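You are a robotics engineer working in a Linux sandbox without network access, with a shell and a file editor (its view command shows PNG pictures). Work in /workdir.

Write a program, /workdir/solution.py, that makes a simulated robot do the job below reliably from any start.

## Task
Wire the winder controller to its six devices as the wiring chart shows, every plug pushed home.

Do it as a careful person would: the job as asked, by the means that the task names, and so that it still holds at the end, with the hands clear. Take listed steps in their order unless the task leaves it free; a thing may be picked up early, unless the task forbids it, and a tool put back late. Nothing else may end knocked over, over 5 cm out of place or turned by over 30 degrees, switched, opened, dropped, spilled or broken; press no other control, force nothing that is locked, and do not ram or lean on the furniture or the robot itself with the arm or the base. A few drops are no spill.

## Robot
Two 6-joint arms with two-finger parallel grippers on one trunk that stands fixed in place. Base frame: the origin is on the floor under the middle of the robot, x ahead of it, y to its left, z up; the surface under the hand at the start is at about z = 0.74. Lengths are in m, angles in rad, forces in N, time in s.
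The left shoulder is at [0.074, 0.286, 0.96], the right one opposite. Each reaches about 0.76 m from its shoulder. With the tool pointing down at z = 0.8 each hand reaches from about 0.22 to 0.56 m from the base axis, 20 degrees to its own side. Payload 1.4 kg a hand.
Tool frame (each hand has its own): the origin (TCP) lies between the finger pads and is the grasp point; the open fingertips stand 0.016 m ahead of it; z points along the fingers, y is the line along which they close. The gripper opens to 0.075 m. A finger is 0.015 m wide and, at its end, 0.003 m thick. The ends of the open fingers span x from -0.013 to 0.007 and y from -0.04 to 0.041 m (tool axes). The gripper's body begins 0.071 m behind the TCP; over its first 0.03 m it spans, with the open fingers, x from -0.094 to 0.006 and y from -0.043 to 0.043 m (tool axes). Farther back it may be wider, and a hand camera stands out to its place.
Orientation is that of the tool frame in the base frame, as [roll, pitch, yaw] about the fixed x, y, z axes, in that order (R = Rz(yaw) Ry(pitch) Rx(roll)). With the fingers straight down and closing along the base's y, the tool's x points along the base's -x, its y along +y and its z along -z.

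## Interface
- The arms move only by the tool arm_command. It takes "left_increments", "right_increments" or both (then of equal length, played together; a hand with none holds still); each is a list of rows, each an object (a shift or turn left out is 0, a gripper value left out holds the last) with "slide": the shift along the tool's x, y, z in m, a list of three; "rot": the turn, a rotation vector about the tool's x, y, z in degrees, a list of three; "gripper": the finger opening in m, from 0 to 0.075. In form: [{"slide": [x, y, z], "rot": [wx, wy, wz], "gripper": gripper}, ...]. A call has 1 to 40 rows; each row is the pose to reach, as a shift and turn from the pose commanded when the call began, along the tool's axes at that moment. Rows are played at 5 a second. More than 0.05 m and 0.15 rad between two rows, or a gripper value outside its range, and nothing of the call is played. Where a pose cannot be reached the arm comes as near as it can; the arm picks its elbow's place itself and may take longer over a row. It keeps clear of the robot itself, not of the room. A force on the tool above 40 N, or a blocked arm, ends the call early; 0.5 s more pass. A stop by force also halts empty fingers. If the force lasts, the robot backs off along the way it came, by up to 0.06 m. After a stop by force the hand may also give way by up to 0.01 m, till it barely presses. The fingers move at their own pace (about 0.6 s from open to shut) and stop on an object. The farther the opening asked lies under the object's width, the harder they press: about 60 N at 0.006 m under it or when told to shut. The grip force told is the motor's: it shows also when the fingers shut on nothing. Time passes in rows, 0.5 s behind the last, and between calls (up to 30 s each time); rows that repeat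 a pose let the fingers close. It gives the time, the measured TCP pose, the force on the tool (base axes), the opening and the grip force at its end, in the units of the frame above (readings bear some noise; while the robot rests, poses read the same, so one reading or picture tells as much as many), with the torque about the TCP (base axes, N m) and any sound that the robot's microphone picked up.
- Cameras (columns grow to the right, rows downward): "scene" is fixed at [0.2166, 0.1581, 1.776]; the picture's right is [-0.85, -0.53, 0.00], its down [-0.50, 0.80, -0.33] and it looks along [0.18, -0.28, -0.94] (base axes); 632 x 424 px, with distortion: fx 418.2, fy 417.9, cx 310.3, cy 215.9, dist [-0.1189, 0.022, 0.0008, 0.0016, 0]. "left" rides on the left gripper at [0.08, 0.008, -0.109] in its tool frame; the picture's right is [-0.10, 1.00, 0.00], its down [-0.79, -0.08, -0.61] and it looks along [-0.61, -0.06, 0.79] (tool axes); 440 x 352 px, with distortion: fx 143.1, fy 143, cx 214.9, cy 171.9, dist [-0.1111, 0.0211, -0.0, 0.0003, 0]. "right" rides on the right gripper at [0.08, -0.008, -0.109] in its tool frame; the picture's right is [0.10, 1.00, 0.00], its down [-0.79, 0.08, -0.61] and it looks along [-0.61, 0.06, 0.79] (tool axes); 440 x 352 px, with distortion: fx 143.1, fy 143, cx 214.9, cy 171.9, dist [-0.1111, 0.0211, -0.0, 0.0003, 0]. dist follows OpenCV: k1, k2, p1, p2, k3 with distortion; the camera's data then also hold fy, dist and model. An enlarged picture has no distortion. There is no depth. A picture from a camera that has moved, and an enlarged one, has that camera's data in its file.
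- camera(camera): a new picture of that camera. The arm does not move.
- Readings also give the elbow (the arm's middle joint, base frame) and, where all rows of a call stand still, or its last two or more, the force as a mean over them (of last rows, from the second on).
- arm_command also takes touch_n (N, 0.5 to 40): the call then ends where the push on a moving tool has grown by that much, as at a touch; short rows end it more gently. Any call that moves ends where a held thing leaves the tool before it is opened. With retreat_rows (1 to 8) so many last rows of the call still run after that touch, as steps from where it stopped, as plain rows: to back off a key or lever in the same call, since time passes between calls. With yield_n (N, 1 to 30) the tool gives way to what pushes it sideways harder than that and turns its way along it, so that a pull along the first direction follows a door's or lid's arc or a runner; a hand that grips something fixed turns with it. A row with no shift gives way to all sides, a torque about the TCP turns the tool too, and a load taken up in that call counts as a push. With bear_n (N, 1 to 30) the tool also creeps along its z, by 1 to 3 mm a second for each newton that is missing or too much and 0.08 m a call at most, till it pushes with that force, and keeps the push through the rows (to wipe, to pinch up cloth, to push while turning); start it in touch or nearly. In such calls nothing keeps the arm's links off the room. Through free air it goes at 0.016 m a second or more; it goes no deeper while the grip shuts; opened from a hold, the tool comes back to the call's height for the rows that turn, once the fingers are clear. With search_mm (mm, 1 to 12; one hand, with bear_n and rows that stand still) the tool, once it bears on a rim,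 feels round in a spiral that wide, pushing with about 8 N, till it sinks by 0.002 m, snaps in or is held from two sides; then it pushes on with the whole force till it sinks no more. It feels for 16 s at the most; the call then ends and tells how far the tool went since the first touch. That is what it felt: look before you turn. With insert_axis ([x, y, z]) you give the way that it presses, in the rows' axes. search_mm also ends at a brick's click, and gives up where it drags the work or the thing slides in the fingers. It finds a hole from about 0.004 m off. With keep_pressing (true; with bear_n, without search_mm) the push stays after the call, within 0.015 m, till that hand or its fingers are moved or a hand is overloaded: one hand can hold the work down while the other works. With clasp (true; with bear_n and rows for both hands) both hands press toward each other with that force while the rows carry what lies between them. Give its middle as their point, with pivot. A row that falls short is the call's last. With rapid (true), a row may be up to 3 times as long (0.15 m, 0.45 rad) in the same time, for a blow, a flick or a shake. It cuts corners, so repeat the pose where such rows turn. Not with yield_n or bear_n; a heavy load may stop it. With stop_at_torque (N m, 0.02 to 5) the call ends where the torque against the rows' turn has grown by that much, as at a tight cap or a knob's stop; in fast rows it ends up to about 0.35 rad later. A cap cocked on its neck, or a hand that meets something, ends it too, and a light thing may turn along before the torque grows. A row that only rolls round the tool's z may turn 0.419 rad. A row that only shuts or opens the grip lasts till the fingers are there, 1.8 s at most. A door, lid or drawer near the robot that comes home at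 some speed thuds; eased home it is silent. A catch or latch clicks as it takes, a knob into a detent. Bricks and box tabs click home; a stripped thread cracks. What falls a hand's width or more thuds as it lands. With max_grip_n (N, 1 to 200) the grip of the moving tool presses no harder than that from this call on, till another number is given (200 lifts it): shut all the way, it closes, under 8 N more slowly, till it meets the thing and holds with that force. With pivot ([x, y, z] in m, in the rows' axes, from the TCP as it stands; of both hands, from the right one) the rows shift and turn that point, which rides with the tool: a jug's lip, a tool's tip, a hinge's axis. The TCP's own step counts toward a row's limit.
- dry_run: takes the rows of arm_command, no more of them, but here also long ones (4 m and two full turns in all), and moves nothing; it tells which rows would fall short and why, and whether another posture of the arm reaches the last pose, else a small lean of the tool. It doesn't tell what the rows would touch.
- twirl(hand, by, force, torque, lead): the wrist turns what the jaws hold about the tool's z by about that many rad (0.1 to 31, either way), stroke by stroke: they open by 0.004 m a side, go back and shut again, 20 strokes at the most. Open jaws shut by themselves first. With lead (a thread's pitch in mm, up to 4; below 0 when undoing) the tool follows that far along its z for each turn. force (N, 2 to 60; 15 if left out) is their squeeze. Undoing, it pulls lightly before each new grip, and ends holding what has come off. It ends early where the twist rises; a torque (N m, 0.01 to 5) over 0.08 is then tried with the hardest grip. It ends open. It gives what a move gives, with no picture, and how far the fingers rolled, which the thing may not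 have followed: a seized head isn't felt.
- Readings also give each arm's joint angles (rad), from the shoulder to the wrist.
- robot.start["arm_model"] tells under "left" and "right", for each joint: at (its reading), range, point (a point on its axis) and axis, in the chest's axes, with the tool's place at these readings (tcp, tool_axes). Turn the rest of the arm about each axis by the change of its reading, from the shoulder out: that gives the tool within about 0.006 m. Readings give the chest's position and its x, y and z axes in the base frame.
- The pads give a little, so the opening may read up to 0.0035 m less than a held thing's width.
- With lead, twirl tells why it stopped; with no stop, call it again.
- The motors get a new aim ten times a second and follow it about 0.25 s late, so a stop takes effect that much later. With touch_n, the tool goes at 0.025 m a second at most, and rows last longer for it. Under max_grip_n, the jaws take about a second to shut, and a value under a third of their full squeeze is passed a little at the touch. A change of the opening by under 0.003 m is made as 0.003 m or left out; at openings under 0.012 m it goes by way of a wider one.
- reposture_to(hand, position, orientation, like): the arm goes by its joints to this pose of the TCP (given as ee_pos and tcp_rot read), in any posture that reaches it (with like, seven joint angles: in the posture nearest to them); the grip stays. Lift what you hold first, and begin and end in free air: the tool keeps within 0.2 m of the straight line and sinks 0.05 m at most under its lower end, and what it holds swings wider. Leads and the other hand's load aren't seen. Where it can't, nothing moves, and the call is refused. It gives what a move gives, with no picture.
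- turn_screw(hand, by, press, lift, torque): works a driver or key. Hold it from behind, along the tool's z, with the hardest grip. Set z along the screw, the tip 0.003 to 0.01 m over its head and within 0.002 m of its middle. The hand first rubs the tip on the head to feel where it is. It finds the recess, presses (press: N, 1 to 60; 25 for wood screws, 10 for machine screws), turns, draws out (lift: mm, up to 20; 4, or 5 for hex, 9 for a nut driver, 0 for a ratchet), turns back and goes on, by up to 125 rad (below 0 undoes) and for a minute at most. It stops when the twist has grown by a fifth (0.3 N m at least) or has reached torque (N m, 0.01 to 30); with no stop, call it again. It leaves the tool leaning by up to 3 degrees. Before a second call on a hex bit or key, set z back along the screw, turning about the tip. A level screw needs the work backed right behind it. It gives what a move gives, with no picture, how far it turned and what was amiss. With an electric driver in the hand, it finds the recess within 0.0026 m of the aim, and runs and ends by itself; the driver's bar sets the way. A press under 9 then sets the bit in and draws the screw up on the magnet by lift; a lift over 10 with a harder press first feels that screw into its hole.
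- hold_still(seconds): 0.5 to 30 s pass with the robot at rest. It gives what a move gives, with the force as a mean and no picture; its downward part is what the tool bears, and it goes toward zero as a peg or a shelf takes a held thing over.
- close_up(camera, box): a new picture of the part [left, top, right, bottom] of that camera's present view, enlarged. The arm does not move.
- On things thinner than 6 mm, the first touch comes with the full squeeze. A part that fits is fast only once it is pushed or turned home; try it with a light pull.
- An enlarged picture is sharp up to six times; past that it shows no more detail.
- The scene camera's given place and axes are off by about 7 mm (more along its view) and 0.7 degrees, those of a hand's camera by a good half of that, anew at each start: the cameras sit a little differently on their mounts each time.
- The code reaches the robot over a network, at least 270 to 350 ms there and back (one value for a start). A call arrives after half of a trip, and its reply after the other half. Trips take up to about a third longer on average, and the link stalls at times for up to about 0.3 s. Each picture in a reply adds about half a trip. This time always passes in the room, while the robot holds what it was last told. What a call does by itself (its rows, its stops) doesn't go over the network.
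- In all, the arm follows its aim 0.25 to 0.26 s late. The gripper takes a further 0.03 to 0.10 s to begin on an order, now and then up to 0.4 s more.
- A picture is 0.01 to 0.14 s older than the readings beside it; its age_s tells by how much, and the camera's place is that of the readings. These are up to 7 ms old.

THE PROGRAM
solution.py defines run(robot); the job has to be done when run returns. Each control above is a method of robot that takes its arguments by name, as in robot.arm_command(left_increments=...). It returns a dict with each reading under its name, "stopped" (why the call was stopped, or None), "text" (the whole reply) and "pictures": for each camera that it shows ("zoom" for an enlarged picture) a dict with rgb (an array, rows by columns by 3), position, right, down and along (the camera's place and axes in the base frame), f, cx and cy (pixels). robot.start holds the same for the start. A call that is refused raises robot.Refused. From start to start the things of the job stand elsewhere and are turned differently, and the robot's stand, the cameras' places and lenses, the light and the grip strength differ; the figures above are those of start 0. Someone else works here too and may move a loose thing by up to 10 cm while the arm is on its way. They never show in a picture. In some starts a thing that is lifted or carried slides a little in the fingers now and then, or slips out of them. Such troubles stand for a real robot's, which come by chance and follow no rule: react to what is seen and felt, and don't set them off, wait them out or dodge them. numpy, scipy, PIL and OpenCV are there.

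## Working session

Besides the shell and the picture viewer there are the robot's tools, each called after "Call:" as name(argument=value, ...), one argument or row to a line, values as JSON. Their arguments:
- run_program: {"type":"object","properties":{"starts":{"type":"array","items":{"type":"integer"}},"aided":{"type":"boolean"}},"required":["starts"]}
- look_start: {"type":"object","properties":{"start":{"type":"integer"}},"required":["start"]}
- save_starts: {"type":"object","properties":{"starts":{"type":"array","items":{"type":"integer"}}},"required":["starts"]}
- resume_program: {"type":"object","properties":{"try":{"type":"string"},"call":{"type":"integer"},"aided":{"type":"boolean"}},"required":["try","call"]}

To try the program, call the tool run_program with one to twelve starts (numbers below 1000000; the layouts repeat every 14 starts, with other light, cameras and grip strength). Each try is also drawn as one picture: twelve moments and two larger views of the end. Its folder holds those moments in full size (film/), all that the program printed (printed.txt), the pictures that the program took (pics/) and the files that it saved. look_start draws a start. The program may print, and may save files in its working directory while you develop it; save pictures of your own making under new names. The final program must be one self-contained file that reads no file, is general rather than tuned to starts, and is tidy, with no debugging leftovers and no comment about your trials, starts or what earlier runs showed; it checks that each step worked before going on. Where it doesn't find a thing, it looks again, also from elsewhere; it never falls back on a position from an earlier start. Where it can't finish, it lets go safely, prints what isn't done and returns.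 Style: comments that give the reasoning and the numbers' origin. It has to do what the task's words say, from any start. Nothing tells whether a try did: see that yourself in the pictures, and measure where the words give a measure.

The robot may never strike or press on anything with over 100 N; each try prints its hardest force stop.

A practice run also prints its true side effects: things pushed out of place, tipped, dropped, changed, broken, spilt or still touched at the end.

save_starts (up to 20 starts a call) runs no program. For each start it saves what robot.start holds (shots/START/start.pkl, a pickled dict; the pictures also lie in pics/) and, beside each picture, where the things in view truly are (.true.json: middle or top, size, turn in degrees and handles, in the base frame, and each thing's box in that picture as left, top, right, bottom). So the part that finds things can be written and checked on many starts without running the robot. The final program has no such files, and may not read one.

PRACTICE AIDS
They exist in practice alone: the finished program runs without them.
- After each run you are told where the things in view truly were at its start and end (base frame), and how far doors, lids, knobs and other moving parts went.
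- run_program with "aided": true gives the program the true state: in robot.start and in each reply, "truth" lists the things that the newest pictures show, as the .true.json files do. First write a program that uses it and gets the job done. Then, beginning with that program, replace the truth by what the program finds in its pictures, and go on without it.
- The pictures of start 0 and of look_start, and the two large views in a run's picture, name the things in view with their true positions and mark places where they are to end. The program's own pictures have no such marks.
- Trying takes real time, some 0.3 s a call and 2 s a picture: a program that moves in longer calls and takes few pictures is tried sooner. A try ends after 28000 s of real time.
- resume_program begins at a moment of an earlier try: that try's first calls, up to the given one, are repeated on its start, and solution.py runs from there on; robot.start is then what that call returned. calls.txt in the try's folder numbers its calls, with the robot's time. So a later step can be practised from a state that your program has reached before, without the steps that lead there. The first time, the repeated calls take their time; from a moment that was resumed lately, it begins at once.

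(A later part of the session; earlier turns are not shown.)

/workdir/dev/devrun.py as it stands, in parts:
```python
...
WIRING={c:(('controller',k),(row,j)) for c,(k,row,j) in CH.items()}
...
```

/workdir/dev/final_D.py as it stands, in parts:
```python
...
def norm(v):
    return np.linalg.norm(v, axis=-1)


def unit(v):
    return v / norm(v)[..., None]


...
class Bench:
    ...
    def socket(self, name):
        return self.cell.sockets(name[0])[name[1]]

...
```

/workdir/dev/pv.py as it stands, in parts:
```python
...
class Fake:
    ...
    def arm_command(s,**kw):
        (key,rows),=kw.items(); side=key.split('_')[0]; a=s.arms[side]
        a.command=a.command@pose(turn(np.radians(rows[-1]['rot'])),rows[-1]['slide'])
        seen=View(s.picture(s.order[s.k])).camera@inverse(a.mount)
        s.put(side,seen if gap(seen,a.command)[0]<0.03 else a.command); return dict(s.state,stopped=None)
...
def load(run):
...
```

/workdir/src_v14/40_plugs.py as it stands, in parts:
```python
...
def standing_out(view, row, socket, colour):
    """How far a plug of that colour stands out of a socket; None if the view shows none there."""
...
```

```bash
cd /workdir && cat src/80_job.py src/90_run.py
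```

```text
# ---- Choosing what to do next ----------------------------------------------------------------
# A plug taken straight into a socket, from the bench or out of the source socket.
# If the lead's other plug is loose too, that touches down on the spot.
Connection = namedtuple("Connection", "cost arm colour name hold grasp spot source", defaults=[None])
# A lead held at a plug or a stretch of cord and laid down anew, so that one of its plugs lands as given.
Relaying = namedtuple("Relaying", "cost arm colour hold grasp at_plug length landing end")
PLAIN_GRASP = Grasp(35, 0, 0, False)
TURNED_ROUND = pose(turn(UP, math.pi), np.zeros(3))
BOLD_AFTER = 2                                     # setbacks after which the hand may press cords out of its way
RELAYING_COST = 24                                 # a grasp that costs more than this is the worse choice


def cheapest(steps):
    return min((step for step in steps if step.cost < 50), key=lambda step: step.cost, default=None)


def distance_to(points, others):
    """For each point, how far off the nearest of the others is, as seen from above."""
    return cdist(points[:, :2], others[:, :2]).min(1, initial=1.0)


class Planner(Hands):
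    """Weighs the ways to go on. A cost of 4 is a tight fit in one respect; from 50 on a way is out of the question."""

    def __init__(self, robot):
        super().__init__(robot)
        self.wiring = {}                           # colour -> the names of its two sockets
        self.pushes = {}                           # (side, socket name) -> the cost of pushing, for each grasp
        self.misses = []                           # the tool's poses in picks that failed
        self.tried_ends = []                       # where the loose plug of the lead in work was to end up before
        self.caught = set()                        # the sockets of begun leads whose loose plug is held back by other cords
        self.stalls = 0                            # looks at the bench that gave no way to go on
        self.setbacks = Counter()                  # colour -> steps that did not seat a plug

    def empty(self, colour):
        return [name for name in self.wiring[colour] if name not in self.seated]

    def tangled(self, colour):
        return any(name in self.caught and name in self.seated for name in self.wiring[colour])

    def homes(self, colour):
        return [seat(self.socket(name)) for name in self.wiring[colour]]

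    def push_costs(self, arm, name):
        if (arm.side, name) not in self.pushes:
            others = [(seat(self.socket(other)), *PLUG_BOX) for names in self.wiring.values() for other in names
                      if other != name]
            fixed = Boxes([BERTH, *furniture(self.cell), *others])
            # Tilted by 35 degrees the hand is clear of the face, and its camera still of the bench.
            by_tilt = {grasp.tilt: push_cost(arm, self.socket(name), grasp.hold, fixed)[0]
                       + abs(grasp.tilt - PLAIN_GRASP.tilt) / rad(15)
                       for grasp in GRASPS if not (grasp.roll or grasp.swing or grasp.flipped)}
            self.pushes[arm.side, name] = np.array([by_tilt[grasp.tilt] + 100 * grasp.flipped for grasp in GRASPS])
        return self.pushes[arm.side, name]

    def raised(self, but=None):
        points = np.concatenate([self.crossings, *(points for colour, points in self.cords.items() if colour != but)])
        return points[points[:, 2] > RAISED_Z]

    def on_the_brink(self, colour):
        """The points of a wholly loose lead that lie so near the bench's edge that it is easily brushed off."""
        points = self.cords[colour]
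        return points[(self.back_and_side(points)[0] > BENCH_DEPTH - 0.05) & (not self.seats(colour))]

    def covered(self, colour):
        """Whether a wholly loose lead has been laid across this one."""
        later = itertools.takewhile(lambda other: other != colour, reversed(self.laid))
        return any((distance_to(self.cords[other], self.cords[colour]) < 0.015).any()
                   for other in later if not self.seats(other))

    def take_costs(self, arm, colour, plug, grasps):
        loose = Boxes([(other, *PLUG_BOX) for plugs in self.lying.values() for other in plugs
                       if other is not plug and gap(other, plug)[0] < 0.1])
        costs = take_costs(arm, plug, grasps, self.fixed(berth=False), loose, self.raised(),
                           self.setbacks[colour] >= BOLD_AFTER)
        for miss in self.misses:
            # After a miss, a grasp that has the hand's body 30 mm elsewhere gets its chance first.
            if norm(miss[:3, 3] - plug[:3, 3]) < 0.025:
                bodies = carry(plug @ [grasp.take for grasp in grasps], -0.1 * UP)
                costs += 8 + 12 * (norm(bodies - carry(miss, -0.1 * UP)) < 0.03)
        return costs

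    def spots(self):
        """Places to lay a plug: between the rows of devices, and no nearer to the bench's edge than they are."""
        back, side = np.meshgrid(np.arange(0.07, 0.27, 0.015), np.arange(-0.26, 0.27, 0.02))
        return self.before_controller(back.ravel(), side.ravel())

    def landing_costs(self, colour, plugs, name):
        """How badly placed each of these plugs would be, to be taken into the named socket."""
        middles, tools = plugs[:, :3, 3], plugs @ PLAIN_GRASP.take
        pushes = [self.push_costs(arm, name).min() for arm in self.arms]
        costs = np.min([reach_cost(arm, tools, shifted(tools, HOVER)) + push - min(pushes)
                        + shortfall(Boxes([BERTH]).clearance(tools, hand_points(arm, 0.02)), 0.005, 0.03)
                        for arm, push in zip(self.arms, pushes)], 0)
        # A plug lands within some 30 mm of its aim, and the hand is 43 mm wide to either side of it.
        costs += shortfall(middles[:, 0] - BERTH[2][0], 0.045, 0.13)
        others = [plug[:3, 3] for other in COLOURS if other != colour for plug in self.lying[other]]
        costs += 2 * np.minimum(shortfall(distance_to(middles, np.vstack([self.raised(colour), *others])), 0.02, 0.07), 10)
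        costs += np.minimum(shortfall(distance_to(middles - 0.13 * plugs[:, :3, 0], self.raised(colour)), 0.0, 0.03), 4) / 2
        brink = np.concatenate([self.on_the_brink(other) for other in COLOURS if other != colour])
        costs += np.minimum(2 * shortfall(distance_to(middles, brink), 0.03, 0.09), 12)
        cords = np.concatenate([points for other, points in self.cords.items() if other != colour])
        return costs + np.minimum(shortfall(distance_to(middles, cords), 0.0, 0.025), 4) / 3

    def connection(self, colour):
        """The cheapest way to take one of a lead's plugs straight into a socket, if there is one."""
        ways = []
        for arm, plug in itertools.product(self.arms, [] if self.tangled(colour) else self.lying[colour]):
            takes = self.take_costs(arm, colour, plug, GRASPS)
            for name in self.empty(colour):
                costs = takes + self.push_costs(arm, name)
                if costs.min() < RELAYING_COST + 4 * self.setbacks[colour]:
                    cost, spot = (0, None) if self.seats(colour) else self.best_spot(arm, colour, name)
                    # Changing hands takes time.
                    ways.append(Connection(costs.min() + cost + arm.parked, arm, colour, name, plug,
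                                           GRASPS[costs.argmin()], spot))
        return min(ways, key=lambda way: way.cost, default=None)

    def replugging(self, colour):
        """The cheapest way to pull a begun lead out of its socket and start it anew. Its loose plug need not
        be got at for that, and is drawn back out of whatever it has run into."""
        (source,), ways = set(self.wiring[colour]) - set(self.empty(colour)), []
        for arm, name in itertools.product(self.arms, self.wiring[colour]):
            costs = (self.push_costs(arm, source) + self.push_costs(arm, name)) / 2 + [grasp.cost for grasp in GRASPS]
            cost, spot = self.best_spot(arm, colour, name)
            ways.append(Connection(costs.min() + cost, arm, colour, name, seat(self.socket(source)),
                                   GRASPS[costs.argmin()], spot, source))
        return cheapest(ways)

    def best_spot(self, arm, colour, name):
        """Where a lead's other plug is to touch down while the first goes into the named socket, and the cost of that.

        The best is a spot so far off that the plug is dragged a little; slack leaves more to chance.
        """
        home, (other,) = seat(self.socket(name)), set(self.wiring[colour]) - {name}
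        spots = self.spots()
        out = flat(spots - home[:3, 3])
        drag, bend = norm(out) - LEAD_SPAN, np.abs(angle_about(UP, -home[:3, 0], out))
        keep = (drag > -0.25) & (bend < rad(75))
        spots, ways, drag, bend = spots[keep], unit(out[keep]), drag[keep], bend[keep]
        hands, ends = hoisted(arm, home, spots, LEAD_SPAN)[:, :3, 3], dragged(home, spots)
        astray = norm(flat(hands - spots) - HANG_BEHIND * unit(flat(hands - arm.chain.point[0])))
        costs = (self.landing_costs(colour, frame(ends, ways), other)
                 + ((drag - DRAG) / 0.05) ** 2 + (bend / rad(35)) ** 2 + (astray / 0.03) ** 2)
        costs += sum(5 * np.exp(-(norm(ends - before) / 0.04) ** 2) for before in self.tried_ends)
        return min(costs.min(), 25), spots[costs.argmin()]

    def holds(self, colour):
        """Ways to get hold of a lead: (frame there, whether it is a plug's, length of lead to the plug to be laid).

        A cord's frame points toward that plug, which is the farther one. A begun lead is held at its loose plug only.
        """
        points, begun = self.cords[colour], bool(self.seats(colour))
        holds = [(plug, True, 0.0 if begun else LEAD_SPAN) for plug in self.lying[colour]]
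        if len(points) > 20 and not begun:
            ends = [*(plug[:3, 3] for plug in self.lying[colour]), points[norm(points - points.mean(0)).argmax()]]
            along = lengths_along(points, ends[0])
            others = np.concatenate([cord for other, cord in self.cords.items() if other != colour])
            # The fingers keep 25 mm from a plug's cone, and clear of the other cords.
            for length in np.arange(0.07, min(LEAD_SPAN, along.max()) - 0.06, 0.02):
                stretch = straight_stretch(points, points[np.abs(along - length).argmin()])
                if stretch is not None and distance_to(stretch[None, :3, 3], others)[0] > 0.011:
                    local = carry(inverse(stretch), points)
                    near = norm(local) < 0.02
                    if (local[near, 0] @ (along[near] - along[near].mean()) > 0) != (length < LEAD_SPAN / 2):
                        stretch = stretch @ TURNED_ROUND
                    holds.append((stretch, False, max(length, LEAD_SPAN - length)))
        return holds

    def relaying(self, colour):
        """The cheapest way to lay a lead anew, so that one of its plugs can be taken."""
        seats, fixed, takes = self.seats(colour), self.fixed(), []
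        for (hold, at_plug, length), arm in itertools.product(self.holds(colour), self.arms):
            grasps = GRASPS if at_plug else CORD_GRASPS
            costs = self.take_costs(arm, colour, hold, grasps)
            takes.append((costs.min(), arm, hold, grasps[costs.argmin()], at_plug, length))
        spots, ways = self.spots()[::3], level(np.radians(np.arange(0, 360, 30)))
        landings = frame(np.repeat(spots, len(ways), 0), np.tile(ways, (len(spots), 1)))
        placing = np.min([self.landing_costs(colour, landings, name) for name in self.empty(colour)], 0)
        for place in seats:
            # The plug is to lie well away from its lead's own arch, and its cord is not to double back.
            out = landings[:, :3, 3] - place
            placing += (3 * shortfall(norm(out), 0.0, 0.3) + 4 * (1 - dot(landings[:, :3, 0], unit(out)))
                        + 100 * (norm(out) > LEAD_SPAN - 0.02))
        landings, placing = landings[placing < placing.min() + 12], placing[placing < placing.min() + 12]
        steps = []
        for cost, arm, hold, grasp, at_plug, length in sorted(takes, key=lambda take: take[0])[:8]:
            ends = landings @ back_by(length) @ (TURNED_ROUND if at_plug and length else np.eye(4))
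            tools = shifted(ends @ grasp.hold, HOVER)
            costs = (placing + reach_cost(arm, tools, ends @ grasp.hold)
                     + 100 * (distance_to(ends[:, :3, 3], self.spots()) > 0.04))
            fair = costs < 50
            if fair.any():
                costs[fair] += shortfall(fixed.clearance(tools[fair], hand_points(arm, 0.028)), 0.01, 0.03)
                costs[fair] += eased(arm, hoisted(arm, tools[fair], landings[fair, :3, 3], length))[1]
                best = costs.argmin()
                steps.append(Relaying(cost + costs[best], arm, colour, hold, grasp, at_plug, length,
                                      landings[best], ends[best]))
        return cheapest(steps)

    def second_best(self, colour):
        """What to do with a lead that cannot be plugged in as it lies."""
        step = None if self.tangled(colour) else self.relaying(colour)
        if self.seats(colour) and (step is None or step.cost > RELAYING_COST):
            return self.replugging(colour) or step
        return step

    def outlooks(self, loose):
        """For each wholly loose lead, what all of them will cost to take if that one goes first, and its own part of that.

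        Each finished lead stands in the way of the later ones, with its two plugs and its arches.
        """
        unfinished = [colour for colour in COLOURS if self.empty(colour)]
        nothing = Boxes([])
        arches = np.reshape([point for colour in COLOURS for point in self.cords[colour] if point[2] > RAISED_Z], (-1, 3))
        costs, jams = {}, {}                       # colour -> finished lead (or None) -> the cost of each way to take it
        for colour in loose:
            costs[colour] = {other: [RELAYING_COST] for other in (None, *unfinished)}
            for arm, plug in itertools.product(self.arms, self.lying[colour]):
                pushes = np.min([self.push_costs(arm, name) for name in self.wiring[colour]], 0)
                now = take_costs(arm, plug, GRASPS, self.fixed(berth=False), nothing, arches) + pushes
                good = np.argsort(now)[:30]
                costs[colour][None] += list(now[good])
                for other in set(unfinished) - {colour}:
                    loop, plugs = final_loop(*self.homes(other)), Boxes([(home, *PLUG_BOX) for home in self.homes(other)])
                    later = take_costs(arm, plug, [GRASPS[k] for k in good], plugs, nothing, loop[loop[:, 2] > RAISED_Z])
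                    costs[colour][other] += list(later + pushes[good])
            # Where a cord runs under a seated plug, the plug at its end may jam there. Along a wall the cord
            # is out of sight, so it is also taken to run on straight behind each plug.
            lying = np.reshape(self.lying[colour], (-1, 1, 4, 4))
            straight = carry(lying, -np.arange(0, LEAD_SPAN / 2, 0.01)[:, None] * AHEAD).reshape(-1, 3)
            cord = np.concatenate([self.cords[colour], straight])
            cord = cord[distance_to(cord, lying[:, 0, :3, 3]) > 0.04]
            for other in unfinished:
                jams[colour, other] = 6 * (distance_to(np.array(self.homes(other))[:, :3, 3], cord).min() < 0.03)

        @functools.cache
        def total(first, rest):
            done = [other for other in unfinished if other != first and other not in rest]
            own = np.max([costs[first][other] for other in (None, *done)], 0).min()
            # A lead that has to be laid anew is drawn out the more easily, the fewer lie over it,
            # and one on the brink is the safer, the sooner it is gone from there.
            waiting = 2 * (own >= RELAYING_COST) + 1.5 * (len(self.on_the_brink(first)) > 5)
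            cost = own + waiting * (len(loose) - len(rest)) + sum(jams[first, other] for other in done)
            return cost + min((total(other, rest - {other})[0] for other in rest), default=0), own

        return {colour: total(colour, frozenset(loose) - {colour}) for colour in loose}

    def next_step(self):
        """A lead that is begun is finished first, as its loose plug would get buried; setbacks put a lead off."""
        unfinished = [colour for colour in COLOURS if self.empty(colour)]
        outlooks = self.outlooks([colour for colour in unfinished if not self.seats(colour)])
        ranks, steps = {}, {}
        for colour in unfinished:
            steps[colour] = self.connection(colour)
            ranks[colour] = 5 * self.setbacks[colour] - 15
            if colour in outlooks:
                # What makes a lead dearer than its outlook, as a cord on its plug does, may be gone after another's turn.
                total, own = outlooks[colour]
                now = steps[colour].cost if steps[colour] else RELAYING_COST + 16
                ranks[colour] += 15 + total - min(outlooks.values())[0] + max(0.0, now - own) / 4
                # Hoisted from under a loose lead, it would lift that one too and might drop it off the bench.
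                ranks[colour] += 40 * self.covered(colour)
            print(f"    {colour} rank {ranks[colour]:.1f} outlook {np.round(outlooks.get(colour, 0), 1)}", (way := steps[colour]) and f"{way.cost:.1f} {way.arm.side} {way.name} {np.round(way.hold[:2, 3], 3)}")  # dbg
        for colour in sorted(unfinished, key=ranks.get):
            if steps[colour] is None:              # a part of the lead that has not been seen may be the better to take
                self.search(colour, self.setbacks[colour] >= BOLD_AFTER)
            if step := steps[colour] or self.connection(colour) or self.second_best(colour):
                return step
        if all(self.setbacks[colour] >= BOLD_AFTER for colour in unfinished) and not self.misses:
            return None
        self.setbacks, self.misses = self.setbacks | Counter(BOLD_AFTER * unfinished), []
        return self.next_step()


# ---- The job -------------------------------------------------------------------------------
MOST_STEPS = 60                                    # twelve plugs and four looks at them make 16, if all goes well
MOST_STALLS = 6                                    # a bench that gives no way to go on so often won't give one


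def spelt(name):
    return f"{name[0]} socket {name[1] + 1}"


class Job(Planner):
    def tether(self, colour):
        """For a begun lead its seat, and how far from there its loose plug can get."""
        return next(((place, LEAD_SPAN - 0.005) for place in self.seats(colour)), None)

    def take(self, arm, colour, hold, grasp, at_plug=True):
        self.misses.append(hold @ grasp.take)      # till the fingers are known to hold it
        held = (self.take_plug if at_plug else self.take_cord)(arm, colour, hold, grasp)
        self.misses.pop()
        return held

    def relay(self, step):
        held = self.take(step.arm, step.colour, step.hold, step.grasp, step.at_plug)
        self.lying[step.colour] = []
        if step.length:
            end = shifted(step.end @ step.grasp.hold, HOVER)
            self.lay(step.arm, step.colour, step.length, carry(step.landing, DRAG * AHEAD), end, held)
            self.let_go(step.arm, UP)
        else:
            self.put_down(step.arm, held, step.landing, self.tether(step.colour))

    def connect(self, step):
        arm, colour, home = step.arm, step.colour, seat(self.socket(step.name))
        if step.source:
            self.pushes[arm.side, step.source] += [1 + (grasp.tilt == step.grasp.tilt) for grasp in GRASPS]
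        self.caught -= set(self.wiring[colour])
        held = self.unplug(arm, step.source, step.grasp) if step.source else self.take(arm, colour, step.hold, step.grasp)
        tether = self.tether(colour)
        roll = rolled(push_cost(arm, self.socket(step.name), inverse(held), self.fixed())[1])
        try:
            if tether:
                # Arches stand up to 45 mm high: next to one, a plug that was lifted by 40 mm would hook it.
                if distance_to(step.hold[None, :3, 3], self.raised(colour))[0] < 0.08:
                    self.move_lead(arm, shifted(arm.end, HOVER), held, 0.02)
                # A long straight run leaves the cord behind its plug, and not across the next sockets.
                for distance in (0.16, 0.12, 0.08):
                    tool = shifted(home @ back_by(distance) @ roll @ inverse(held), 0.035 * UP)
                    if arm.room(tool) > 0.1 and self.fixed().clearance(tool, hand_points(arm, arm.width)) > 0.02:
                        self.travel(arm, tool, held=held, tether=tether)
                        break
            else:
                self.lying[colour] = []
                self.tried_ends.append(dragged(home, step.spot))
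                self.lay(arm, colour, LEAD_SPAN, step.spot,
                         shifted(home @ back_by(LEAD_IN) @ roll @ inverse(held), 0.03 * UP), held)
            self.insert(arm, colour, step.name, held, tether)
        except Trouble as trouble:
            # Next time another tilt of the hand, or the other arm, gets its chance.
            self.pushes[arm.side, step.name] += [2 + 2 * (grasp.tilt == step.grasp.tilt) for grasp in GRASPS]
            arm.play()
            if PLUG_WIDTH[0] < arm.width < 0.02:
                if tether and isinstance(trouble, Caught):     # what holds the hand back is slack where the plug lay
                    self.put_down(arm, held, step.hold @ step.grasp.take @ held, tether)
                else:
                    self.set_aside(arm, colour, step.name, held, tether)
            raise

    def set_aside(self, arm, colour, name, held, tether):
        """Lays a plug that did not go home on a free spot nearby, to be taken anew."""
        here, spots = arm.end @ held, self.spots()[::2]
        ways = level(heading_of(here[:3, 0]) + np.radians([0, 45, -45]))
        plugs = frame(np.repeat(spots, len(ways), 0), np.tile(ways, (len(spots), 1)))
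        tools = plugs @ inverse(held)
        costs = (self.landing_costs(colour, plugs, name) + norm(plugs[:, :3, 3] - here[:3, 3]) / 0.04
                 + reach_cost(arm, tools, shifted(tools, HOVER))
                 + shortfall(self.fixed().clearance(tools, hand_points(arm, 0.028)), 0.005, 0.02))
        if tether:
            costs += 100 * (norm(tools[:, :3, 3] - tether[0]) > tether[1] - 0.02)
        self.put_down(arm, held, plugs[costs.argmin()], tether)

    def step(self):
        """Looks at the bench, and plugs one plug in or lays one lead anew."""
        self.look_round()
        step = self.next_step()
        if step is None:
            self.stalls += 1
            raise Trouble("no lead can be taken as it lies")
        print("   seen", {c: [(np.round(p[:3, 3], 3).tolist(), round(math.degrees(heading_of(p[:3, 0])))) for p in self.lying[c]] for c in COLOURS if len(self.seats(c)) == 1})  # dbg
        print(type(step).__name__, step.colour, step.arm.side, f"cost {step.cost:.1f}", np.round(np.degrees([step.grasp.tilt, step.grasp.roll, step.grasp.swing])), step.grasp.flipped, *((step.name, np.round(step.hold[:2, 3], 3), round(math.degrees(heading_of(step.hold[:3, 0]))), "spot", step.spot, step.source) if isinstance(step, Connection) else (step.hold[:2, 3], step.at_plug, round(step.length, 3), "landing", step.landing[:2, 3], step.landing[:2, 0])), "t", max(arm.reply["time"] for arm in self.arms))  # dbg
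        print(f"{type(step).__name__} of the {step.colour} lead by the {step.arm.side} hand")
        self.setbacks[step.colour] += 1
        try:
            (self.connect if isinstance(step, Connection) else self.relay)(step)
        except Caught:                             # pulled from its other end, the lead may come free
            self.misses.append(step.hold @ step.grasp.take)
            self.caught |= set(self.wiring[step.colour]) & set(self.seated)
            raise
        if isinstance(step, Connection) and not step.source:
            self.setbacks[step.colour] = 0
            if not self.empty(step.colour):
                self.tried_ends = []
            if not any(map(self.empty, COLOURS)):  # any plug may have been tugged at since it went in
                self.unsure = dict.fromkeys(self.seated, MOST_OUT) | self.unsure

    def inspect(self):
        """Looks at three sockets side by side: a missing plug is struck off, one that stands out is pushed again."""
        hand = min(self.arms, key=lambda arm: arm.parked).end[:3, 3]
        row, k = min(self.unsure, key=lambda name: norm(self.socket(name)[:3, 3] - hand))
        outs = {name: [] for name in self.unsure if name[0] == row and name[1] // 3 == k // 3}
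        middle, views = self.socket((row, k // 3 * 3 + 1)), 0
        arm = min(self.arms, key=lambda arm: norm(arm.chain.point[0] - middle[:3, 3]))
        for swing in (0, 25, -25):                 # a doubt is settled from both sides
            view = self.view_of(arm, carry(middle, -0.01 * AHEAD), heading_of(middle[:3, 0]) + rad(swing),
                                rad(35), 0.27, 2.6)
            views += view is not None
            DEBUG(view, "inspect") if view else None  # dbg
            for name in outs if view else []:
                if (out := standing_out(view, row, self.socket(name), self.seated[name])) is not None:
                    outs[name].append(out)
            if all(seen and np.median(seen) < self.unsure[name] - 0.0005 for name, seen in outs.items()):
                break
        print("inspect", {name: np.round(np.array(seen) * 1000, 1).tolist() for name, seen in outs.items()})  # dbg
        if not views:
            raise Trouble(f"the {row} sockets cannot be looked at")
        for name, seen in outs.items():
            if not seen:
                del self.seated[name]
            elif np.median(seen) > self.unsure[name]:
                print(f"The plug in {spelt(name)} stands out by {1000 * np.median(seen):.1f} mm")
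                self.unsure[name] = MOST_OUT
                arm = min(self.arms, key=lambda arm: self.push_costs(arm, name).min())
                grasp = GRASPS[(self.push_costs(arm, name) + [grasp.cost for grasp in GRASPS]).argmin()]
                self.pushes[arm.side, name] += [1 + 2 * (other.tilt == grasp.tilt) for other in GRASPS]
                self.push_again(arm, name, grasp, float(np.median(seen)))
                continue
            del self.unsure[name]

    def prepare(self):
        self.survey()
        self.wiring = self.read_chart()
        for colour, names in self.wiring.items():
            print(f"The {colour} lead goes from", " to ".join(map(spelt, names)))

    def attempt(self, action):
        """After trouble the move that was begun is finished, and what a hand still holds is let go of.
        A picture that a fit cannot cope with is trouble too: the next look is another picture."""
        try:
            action()
        except (Trouble, self.robot.Refused, ValueError, LookupError, cv2.error) as trouble:
            print("Trouble:", trouble)
            traceback.print_exc(file=sys.stdout) if not isinstance(trouble, Trouble) else None  # dbg
            for arm in self.arms:
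                arm.play()
                if arm.width < 0.02:
                    self.let_go(arm, UP)
                    arm.play()

    def not_done(self):
        return [f"the {colour} plug is not known to be home in {spelt(name)}" for colour in self.wiring
                for name in self.wiring[colour] if name not in self.seated or name in self.unsure]

    def work(self):
        for _ in range(3):
            if not self.wiring:
                self.attempt(self.prepare)
        for _ in range(MOST_STEPS):
            CHECKPOINT(self)  # dbg
            if self.not_done() and self.stalls < MOST_STALLS:
                self.attempt(self.inspect if self.unsure else self.step)
        for arm in 2 * self.arms:                  # a hand that is stopped on its way gets a second chance
            self.attempt(lambda: self.park(arm))
        print("; ".join(self.not_done()) or ("All twelve plugs are home." if self.wiring else "Nothing is wired."))


def run(robot):
    Job(robot).work()
```

```bash
cd /workdir && python dev/mont.py 050_start144 5 155-216,261-285 380; grep -n "def standing_out" -A42 src/40_plugs.py; cat dev/pv.py | head -80
```

```text
[155, 159, 161, 163, 172, 176, 178, 180, 182, 185, 189, 191, 196, 198, 202, 204, 207, 216, 261, 267, 272, 274, 277, 281, 285]
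260:def standing_out(view, row, socket, colour):
261-    """How far a plug of that colour stands out of a socket; None if the view shows none there."""
262-    for _ in range(2):
263-        socket = fit_socket(view, row, socket, seat(socket), seat(socket) @ back_by(0.008))[0]
264-    plugs = seat(socket) @ back_by(np.arange(-0.003, 0.0131, 0.001))
265-    likeness = plug_likeness(view, colour, plugs)
266-    if likeness.max() < 0.25:
267-        return None
268-    # The hole keeps the plug on the socket's axis, so only its depth is free.
269-    plug = fit_plug(view, plugs[likeness > 0.97 * likeness.max()].mean(0), seat(socket),
270-                    np.array([0.01, 0.0004, 0.0004, 0.02, 0.02]))[0]
271-    return -carry(inverse(seat(socket)), plug[:3, 3])[0]
272-
273-
"""Rebuilds the views of a try that left no log."""
from devrun import *
import main,glob,json
from PIL import Image
main.DEBUG=lambda *a,**k:None
class Fake:
    class Refused(Exception): pass
    def __init__(s,run):
        s.start=pickle.load(open(f'/workdir/shots/{run.split("start")[1]}/start.pkl','rb'))
        calls=[l.split() for l in open(f'/workdir/runs/{run}/calls.txt') if 'close_up' in l]
        s.files=dict(zip([int(c[0]) for c in calls],sorted(glob.glob(f'/workdir/runs/{run}/pics/*_zoom.png'))))
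        s.order=[n for n in s.files if not (n+1 in s.files and s.picture(n)['f']==s.picture(n+1)['f'])]; s.k=0; s.state=dict(s.start); s.arms={side:Arm(s,side) for side in ('left','right')}
    def picture(s,n):
        p=json.load(open(s.files[n][:-3]+'json')); p['rgb']=np.array(Image.open(s.files[n]).convert('RGB')); return p
    def put(s,side,reading):
        s.state[side+'_ee_pos']=reading[:3,3]; s.state[side+'_tcp_rot']=Rotation.from_matrix(reading[:3,:3]).as_euler('xyz')
        s.state[side+'_joint angles']=np.insert(s.arms[side].chain.solve(reading)[0],2,0)
    def arm_command(s,**kw):
        (key,rows),=kw.items(); side=key.split('_')[0]; a=s.arms[side]
        a.command=a.command@pose(turn(np.radians(rows[-1]['rot'])),rows[-1]['slide'])
        seen=View(s.picture(s.order[s.k])).camera@inverse(a.mount)
        s.put(side,seen if gap(seen,a.command)[0]<0.03 else a.command); return dict(s.state,stopped=None)
    def close_up(s,camera,box):
        s.k+=1; return {'pictures':{'zoom':s.picture(s.order[s.k-1])}}
def load(run):
    R=Fake(run); J=Job(R)
    orig=Arm.take_bearings
    def tb(arm,share=1.0): orig(arm,share); R.arms[arm.side].command=arm.command.copy()
    Arm.take_bearings=tb; J.survey(); Arm.take_bearings=orig
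    J.wiring=WIRING
    def view(n,side,width=0.075):
        arm=getattr(J,side); v=View(R.picture(n)); reading=v.camera@inverse(arm.mount); joints=arm.chain.solve(reading)[0]
        v.arm,v.width=arm,width; v.state=v.camera,joints,np.zeros(6),arm.chain.levers(joints); arm.place(v); return v
    return J,view
def auto(view,n,width=0.075):
    vs=[view(n,side,width) for side in ('left','right')]
    return min(vs,key=lambda v: v.rgb.max(2)[finger_mask(v,0)].mean() if finger_mask(v,0).any() else 255)
def replay_looks(J,view,ns):
    J.top_views=[]
    for n in ns:
        v=auto(view,n); J.note_plugs(v); J.top_views.append((v,J.hidden(v)))
    J.note_cords()
```

View /workdir/v/m.png

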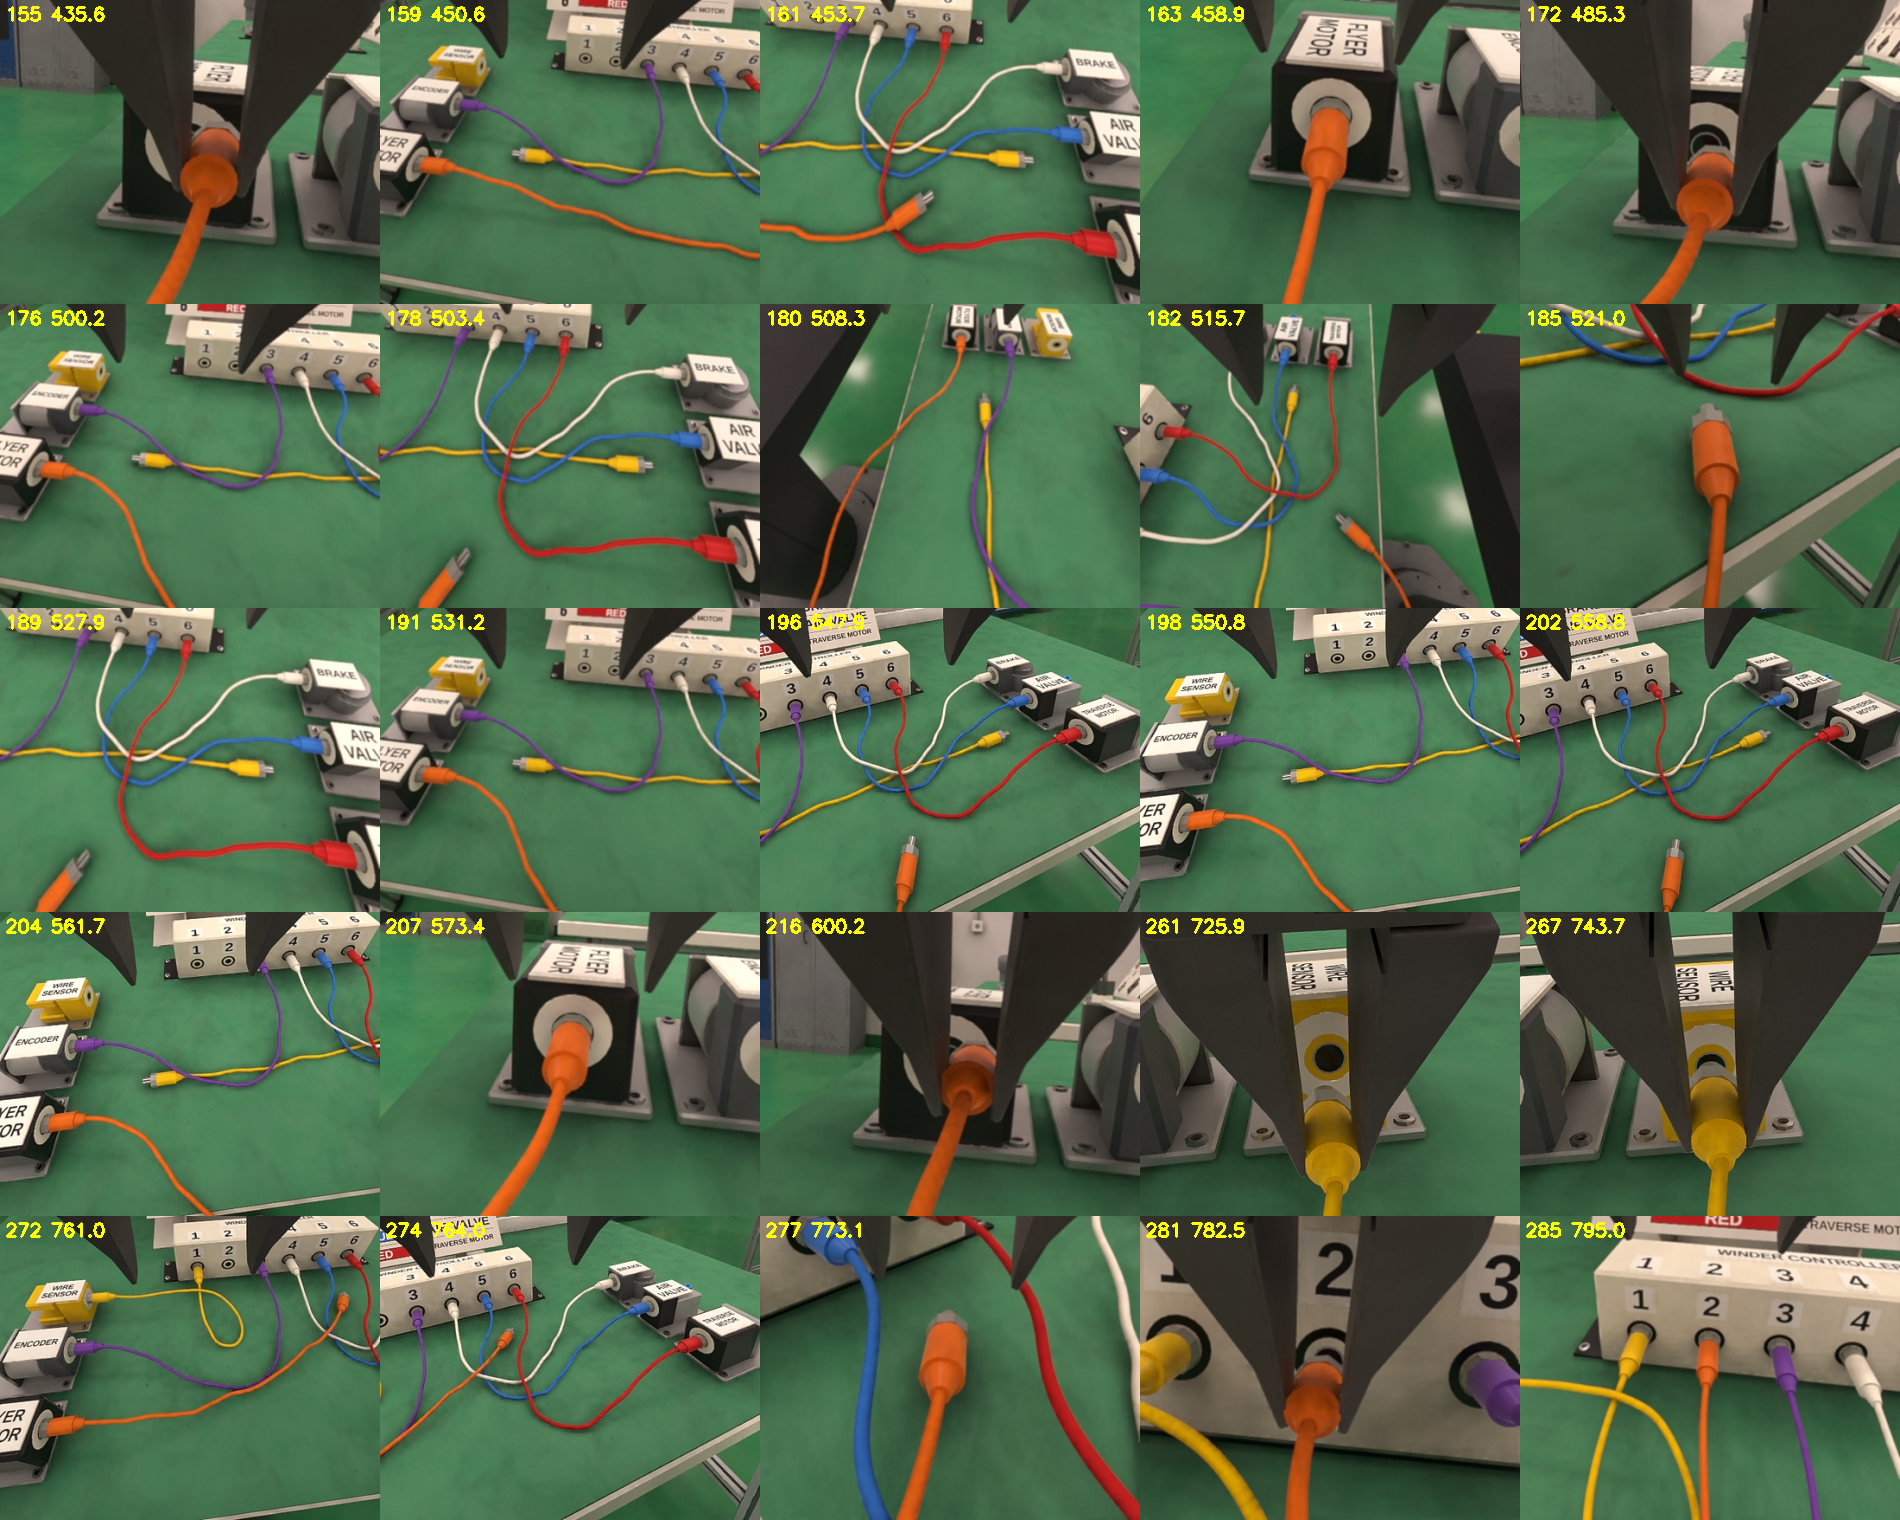

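Call:
save_starts(
  starts=[143,144,145,146,155],
)

```text
shots/143: start.pkl, pics/000_scene.true.json, pics/000_right.true.json, pics/000_left.true.json
shots/144: start.pkl, pics/000_scene.true.json, pics/000_right.true.json, pics/000_left.true.json
shots/145: start.pkl, pics/000_scene.true.json, pics/000_right.true.json, pics/000_left.true.json
shots/146: start.pkl, pics/000_scene.true.json, pics/000_right.true.json, pics/000_left.true.json
shots/155: start.pkl, pics/000_scene.true.json, pics/000_right.true.json, pics/000_left.true.json
```

```bash
cd /workdir && cat > dev/t101.py <<'E'
from pv import *
import sys
for run in sys.argv[1:]:
    try:
        J,view=load(run)
    except Exception as e:
        print(run,'load failed',repr(e)); continue
    ns=[int(l.split()[0]) for l in open(f'/workdir/runs/{run}/calls.txt') if 'close_up' in l][-4:]
    col={n:c for c,names in WIRING.items() for n in names}
    for n in ns:
        best=None
        for side in ('left','right'):
            v=view(n,side)
            # the triple nearest the picture's middle
            trip=min([('controller',0),('controller',3),('left',0),('right',0)],key=lambda t: norm(unit(J.socket((t[0],t[1]+1))[:3,3]-v.eye)-v.camera[:3,2]))
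            if trip[0]=='controller': want='left' if trip[1]==0 else 'right'
            else: want=trip[0]
            if want==side: best=v,trip
        v,(row,k)=best
        print(run,n,row,[(col[row,k+i],None if (o:=standing_out(v,row,J.socket((row,k+i)),col[row,k+i])) is None else round(1000*o,1)) for i in range(3)],flush=True)
E
cd dev && python t101.py 050_start143 050_start144 050_start145 050_start146 050_start155; grep -n "PIN_TIP\|NUT_FRONT" ../src/40_plugs.py | head -5
```

```text
survey: misfit 0.26 {'controller': [0.513, -0.054, -0.019, -0.005], 'right': [0.366, -0.396, -1.59, -0.005], 'left': [0.37, 0.287, 1.565, -0.002]}
050_start143 337 controller [('yellow', np.float64(-1.2)), ('orange', np.float64(-1.3)), ('purple', np.float64(-1.6))]
050_start143 340 controller [('white', np.float64(-0.8)), ('blue', np.float64(-0.8)), ('red', np.float64(-1.2))]
050_start143 342 right [('white', np.float64(0.2)), ('blue', np.float64(0.6)), ('red', np.float64(0.2))]
050_start143 345 left [('orange', np.float64(0.4)), ('purple', np.float64(-0.2)), ('yellow', np.float64(0.3))]
survey: misfit 0.33 {'controller': [0.576, -0.103, -0.005, -0.0], 'right': [0.428, -0.443, -1.584, -0.006], 'left': [0.432, 0.238, 1.576, -0.004]}
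050_start144 285 controller [('yellow', np.float64(0.1)), ('orange', np.float64(0.8)), ('purple', np.float64(-1.4))]
050_start144 287 controller [('white', np.float64(-0.8)), ('blue', np.float64(-0.9)), ('red', np.float64(-1.0))]
050_start144 289 right [('white', np.float64(0.1)), ('blue', np.float64(-0.1)), ('red', np.float64(-0.1))]
050_start144 292 left [('orange', np.float64(0.2)), ('purple', np.float64(-0.3)), ('yellow', np.float64(0.5))]
survey: misfit 0.31 {'controller': [0.524, -0.058, -0.005, 0.001], 'right': [0.378, -0.397, -1.577, -0.008], 'left': [0.379, 0.285, 1.574, -0.003]}
050_start145 231 controller [('yellow', np.float64(-1.2)), ('orange', np.float64(-1.4)), ('purple', np.float64(-1.3))]
050_start145 234 controller [('white', np.float64(-0.4)), ('blue', np.float64(-0.5)), ('red', np.float64(-0.9))]
050_start145 236 right [('white', np.float64(0.4)), ('blue', np.float64(-0.3)), ('red', np.float64(-0.3))]
050_start145 239 left [('orange', np.float64(0.1)), ('purple', np.float64(-0.0)), ('yellow', np.float64(0.1))]
survey: misfit 0.23 {'controller': [0.46, -0.106, -0.013, 0.003], 'right': [0.311, -0.444, -1.586, -0.013], 'left': [0.318, 0.238, 1.563, -0.009]}
050_start146 210 controller [('yellow', None), ('orange', None), ('purple', None)]
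050_start146 212 controller [('white', np.float64(-0.4)), ('blue', np.float64(-0.7)), ('red', np.float64(-1.0))]
050_start146 214 right [('white', np.float64(0.4)), ('blue', np.float64(-0.2)), ('red', np.float64(-0.4))]
050_start146 217 left [('orange', np.float64(0.0)), ('purple', np.float64(-0.2)), ('yellow', np.float64(0.3))]
survey: misfit 0.36 {'controller': [0.515, -0.105, -0.016, -0.006], 'right': [0.365, -0.443, -1.592, -0.001], 'left': [0.375, 0.236, 1.568, 0.001]}
050_start155 227 controller [('yellow', np.float64(-5.0)), ('orange', np.float64(0.0)), ('purple', np.float64(-1.9))]
050_start155 229 controller [('white', np.float64(-0.9)), ('blue', np.float64(-1.0)), ('red', np.float64(-1.3))]
050_start155 231 right [('white', np.float64(0.4)), ('blue', np.float64(-0.1)), ('red', np.float64(0.1))]
050_start155 234 left [('orange', np.float64(0.0)), ('purple', np.float64(-0.2)), ('yellow', np.float64(0.9))]
9:                    (NUT_FRONT, NUT_RADIUS), (NUT_FRONT + 1e-5, PIN_RADIUS), (PIN_TIP, PIN_RADIUS)])
134:                          (NUT_FRONT, NUT_RADIUS), (PIN_TIP - 0.0007, PIN_RADIUS - 0.0002)):
235:    parts = ((NUT_FRONT, PIN_TIP, PIN_RADIUS), (BARREL_REAR, NUT_FRONT, NUT_RADIUS), (-0.04, BARREL_REAR, CONE_RADII[1]))
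```

```bash
cd /workdir && cat > solution.py <<'E'
import numpy as np
from scipy.spatial.transform import Rotation
def show(robot,tag,r):
    print(tag, r['text'][:700].replace('\n',' | ') if tag=='start' else (r['right_ee_pos'],r['right_wrist_force'],r['right_gripper_width'],r['stopped'],[l for l in r['text'].split('\n') if 'sound' in l or 'snap' in l or 'click' in l]))
    t=robot.camera(camera='right').get('truth')
    for th in t or []:
        if 'plug' in th['name']: print('   ',{k:v for k,v in th.items() if k in('name','middle','size')})
def run(robot):
    r=robot.start
    print(r['text'])
    show(robot,'now',r)
    R=Rotation.from_euler('xyz',r['right_tcp_rot']).as_matrix()
    ax=R.T@np.array([1.,0,0])
    for d in (-0.004,-0.004,-0.004,0.012,0.006,0.006,-0.012):
        r=robot.arm_command(right_increments=[{'slide':(ax*d*k/3).tolist()} for k in (1,2,3,3,3)])
        show(robot,str(d),r)
E
```

```text
(no output)
```

Call:
resume_program(
  try="050_start144",
  call=283,
  aided=true,
)

```text
start 144: the program ran to its end; ended at 808 s after 15 calls; force stops 0; side effects: cw orange lead b is still touched; picture: runs/052_start144/film.png
truly, at the start (base frame, m): orange lead middle [0.364, -0.027, 0.743]; orange plug middle [0.358, 0.207, 0.748], turned 1.0 degrees; orange plug middle [0.368, -0.261, 0.748], turned -179.0 degrees; purple lead middle [0.567, -0.045, 0.743]; purple plug middle [0.572, 0.189, 0.748], turned -1.0 degrees; purple plug middle [0.558, -0.279, 0.749], turned 178.0 degrees; yellow lead middle [0.392, -0.119, 0.743]; yellow plug middle [0.383, 0.115, 0.748], turned 2.0 degrees; yellow plug middle [0.4, -0.353, 0.748], turned -178.0 degrees; red lead middle [0.314, -0.155, 0.743]; red plug middle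 [0.281, 0.077, 0.748], turned 8.0 degrees; red plug middle [0.347, -0.386, 0.748], turned -172.0 degrees; blue lead middle [0.556, -0.156, 0.743]; blue plug middle [0.549, 0.076, 0.748], turned -1.0 degrees; blue plug middle [0.57, -0.389, 0.748], turned -177.0 degrees; white lead middle [0.444, -0.066, 0.743]
truly, at the end (base frame, m): orange lead middle [0.373, 0.042, 0.759]; orange plug middle [0.335, 0.224, 0.782], turned 1.0 degrees; orange plug middle [0.553, -0.01, 0.782], turned -90.0 degrees; purple lead middle [0.415, 0.024, 0.758]; purple plug middle [0.425, 0.224, 0.782], turned 0.0 degrees; purple plug middle [0.554, -0.07, 0.782], turned -88.0 degrees; yellow lead middle [0.486, 0.06, 0.769]; yellow plug middle [0.515, 0.224, 0.782], turned 1.0 degrees; yellow plug middle [0.554, 0.05, 0.782], turned -90.0 degrees; red lead middle [0.379, -0.258, 0.76]; red plug middle [0.554, -0.25, 0.782], turned -90.0 degrees; red plug middle [0.335, -0.424, 0.782], turned 180.0 degrees; blue lead middle [0.425, -0.239, 0.756]; blue plug middle [0.554, -0.19, 0.782], turned -90.0 degrees; blue plug middle [0.425, -0.424, 0.782], turned 180.0 degrees; white lead middle [0.458, -0.234, 0.76]
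ze': [0.017, 0.017, 0.056]}
    {'name': 'orange plug', 'size': [0.017, 0.017, 0.056]}
    {'name': 'purple plug', 'size': [0.017, 0.017, 0.056]}
    {'name': 'purple plug', 'size': [0.017, 0.017, 0.056]}
    {'name': 'yellow plug', 'size': [0.017, 0.017, 0.056]}
    {'name': 'yellow plug', 'size': [0.017, 0.017, 0.056]}
    {'name': 'red plug', 'size': [0.017, 0.017, 0.056]}
    {'name': 'red plug', 'size': [0.017, 0.017, 0.056]}
    {'name': 'blue plug', 'size': [0.017, 0.017, 0.056]}
    {'name': 'blue plug', 'size': [0.017, 0.017, 0.056]}
0.006 ([0.5397, -0.0128, 0.7897], [-9.9, -3.3, 1.3], 0.0148, None, [])
    {'name': 'orange plug', 'size': [0.017, 0.017, 0.056]}
    {'name': 'orange plug', 'size': [0.017, 0.017, 0.056]}
    {'name': 'purple plug', 'size': [0.017, 0.017, 0.056]}
    {'name': 'purple plug', 'size': [0.017, 0.017, 0.056]}
    {'name': 'yellow plug', 'size': [0.017, 0.017, 0.056]}
    {'name': 'yellow plug', 'size': [0.017, 0.017, 0.056]}
    {'name': 'red plug', 'size': [0.017, 0.017, 0.056]}
    {'name': 'red plug', 'size': [0.017, 0.017, 0.056]}
    {'name': 'blue plug', 'size': [0.017, 0.017, 0.056]}
    {'name': 'blue plug', 'size': [0.017, 0.017, 0.056]}
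0.006 ([0.54, -0.0131, 0.7902], [-10.8, -3.9, 1.6], 0.0148, None, [])
    {'name': 'orange plug', 'size': [0.017, 0.017, 0.056]}
    {'name': 'orange plug', 'size': [0.017, 0.017, 0.056]}
    {'name': 'purple plug', 'size': [0.017, 0.017, 0.056]}
    {'name': 'purple plug', 'size': [0.017, 0.017, 0.056]}
    {'name': 'yellow plug', 'size': [0.017, 0.017, 0.056]}
    {'name': 'yellow plug', 'size': [0.017, 0.017, 0.056]}
    {'name': 'red plug', 'size': [0.017, 0.017, 0.056]}
    {'name': 'red plug', 'size': [0.017, 0.017, 0.056]}
    {'name': 'blue plug', 'size': [0.017, 0.017, 0.056]}
    {'name': 'blue plug', 'size': [0.017, 0.017, 0.056]}
-0.012 ([0.5396, -0.0129, 0.7895], [2.5, 2.9, 1.2], 0.0148, None, [])
    {'name': 'orange plug', 'size': [0.017, 0.017, 0.056]}
    {'name': 'orange plug', 'size': [0.017, 0.017, 0.056]}
    {'name': 'purple plug', 'size': [0.017, 0.017, 0.056]}
    {'name': 'purple plug', 'size': [0.017, 0.017, 0.056]}
    {'name': 'yellow plug', 'size': [0.017, 0.017, 0.056]}
    {'name': 'yellow plug', 'size': [0.017, 0.017, 0.056]}
    {'name': 'red plug', 'size': [0.017, 0.017, 0.056]}
    {'name': 'red plug', 'size': [0.017, 0.017, 0.056]}
    {'name': 'blue plug', 'size': [0.017, 0.017, 0.056]}
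    {'name': 'blue plug', 'size': [0.017, 0.017, 0.056]}
```

```bash
cd /workdir && cp solution.py dev/exp_pull.py; cp dev/final_D.py solution.py
```

```text
(no output)
```

```bash
cd /workdir && grep -v "'name'" runs/052_start144/printed.txt | cut -c1-400; python - <<'E'
import json
print(json.load(open('/workdir/shots/144/pics/000_scene.true.json')).__repr__()[:900])
E
ls runs/052_start144 runs/052_start144/pics | head -30
```

```text
time: 791.6
left_ee_pos: [0.2716, 0.4729, 1.0004]
left_tcp_rot: [3.128, 0.141, -2.541]
left_wrist_force: [1.6, 0.3, 0.6]
left_torque: [0.01, 0.0, 0.07]
left_gripper_width: 0.0749
left_gripper_force: 0.1
left_joint angles: [-0.672, 0.042, 0.0, 1.686, 1.271, 1.574, -0.07]
left_elbow: [0.085, 0.3189, 1.224]
right_ee_pos: [0.5392, -0.0123, 0.7898]
right_tcp_rot: [3.098, 0.581, 3.11]
right_wrist_force: [-9.1, -4.7, 0.0]
right_torque: [0.21, -0.01, 0.01]
right_gripper_width: 0.0148
right_gripper_force: 52.9
right_joint angles: [0.586, 0.972, 0.0, 1.21, 0.445, 1.857, 0.531]
right_elbow: [0.258, -0.1681, 1.1091]
right joints allow a turn about the tool's z of: [1.571, -2.618]
chest position: [-0.0001, 0.0002, 0.96]
chest axes: [[1.0, 0.0, 0.0001], [0.0, 1.0, 0.0], [-0.0001, 0.0, 1.0]]
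heard: snap
now ([0.5392, -0.0123, 0.7898], [-9.1, -4.7, 0.0], 0.0148, None, ['heard: snap'])
-0.004 ([0.5387, -0.0118, 0.79], [1.5, 1.4, 1.2], 0.0148, None, [])
-0.004 ([0.5387, -0.0124, 0.789], [2.6, 3.3, 0.5], 0.0148, None, [])
-0.004 ([0.5379, -0.0113, 0.7886], [4.0, 3.1, -1.0], 0.0148, None, [])
0.012 ([0.5394, -0.0126, 0.7893], [-7.6, -2.9, -0.2], 0.0148, None, [])
0.006 ([0.5397, -0.0128, 0.7897], [-9.9, -3.3, 1.3], 0.0148, None, [])
0.006 ([0.54, -0.0131, 0.7902], [-10.8, -3.9, 1.6], 0.0148, None, [])
-0.012 ([0.5396, -0.0129, 0.7895], [2.5, 2.9, 1.2], 0.0148, None, [])
{'time_s': 0.0, 'things': [{'name': 'orange lead', 'centre': [0.364, -0.027, 0.743], 'corners': [[0.368, -0.234, 0.748], [0.368, -0.234, 0.748], [0.359, 0.18, 0.748], [0.359, 0.18, 0.748]], 'top_z': 0.748, 'box': [229, 170, 318, 276]}, {'name': 'orange plug', 'centre': [0.358, 0.207, 0.748], 'size': [0.017, 0.017, 0.056], 'yaw': 1.0, 'tilt': 91, 'foot_top_z': [0.74, 0.757], 'box': [222, 162, 231, 171]}, {'name': 'orange plug', 'centre': [0.368, -0.261, 0.748], 'size': [0.017, 0.017, 0.056], 'yaw': -179.0, 'tilt': 91, 'foot_top_z': [0.74, 0.757], 'box': [317, 275, 332, 292]}, {'name': 'purple lead', 'centre': [0.567, -0.045, 0.743], 'corners': [[0.559, -0.252, 0.751], [0.559, -0.252, 0.751], [0.572, 0.162, 0.748], [0.572, 0.162, 0.748]], 'top_z': 0.751, 'box': [290, 136, 376, 238]}, {'name': 'purple plug', 'centre': [0.572, 0.189, 0.748], 'size': [0.017, 0.017, 0.056], 'yaw': -1.0, 'tilt'
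runs/052_start144:
calls.txt
film
film.png
pics
printed.txt
solution.py

runs/052_start144/pics:
332_right.json
332_right.png
334_right.json
334_right.png
336_right.json
336_right.png
338_right.json
338_right.png
340_right.json
340_right.png
342_right.json
342_right.png
344_right.json
344_right.png
346_right.json
346_right.png
```

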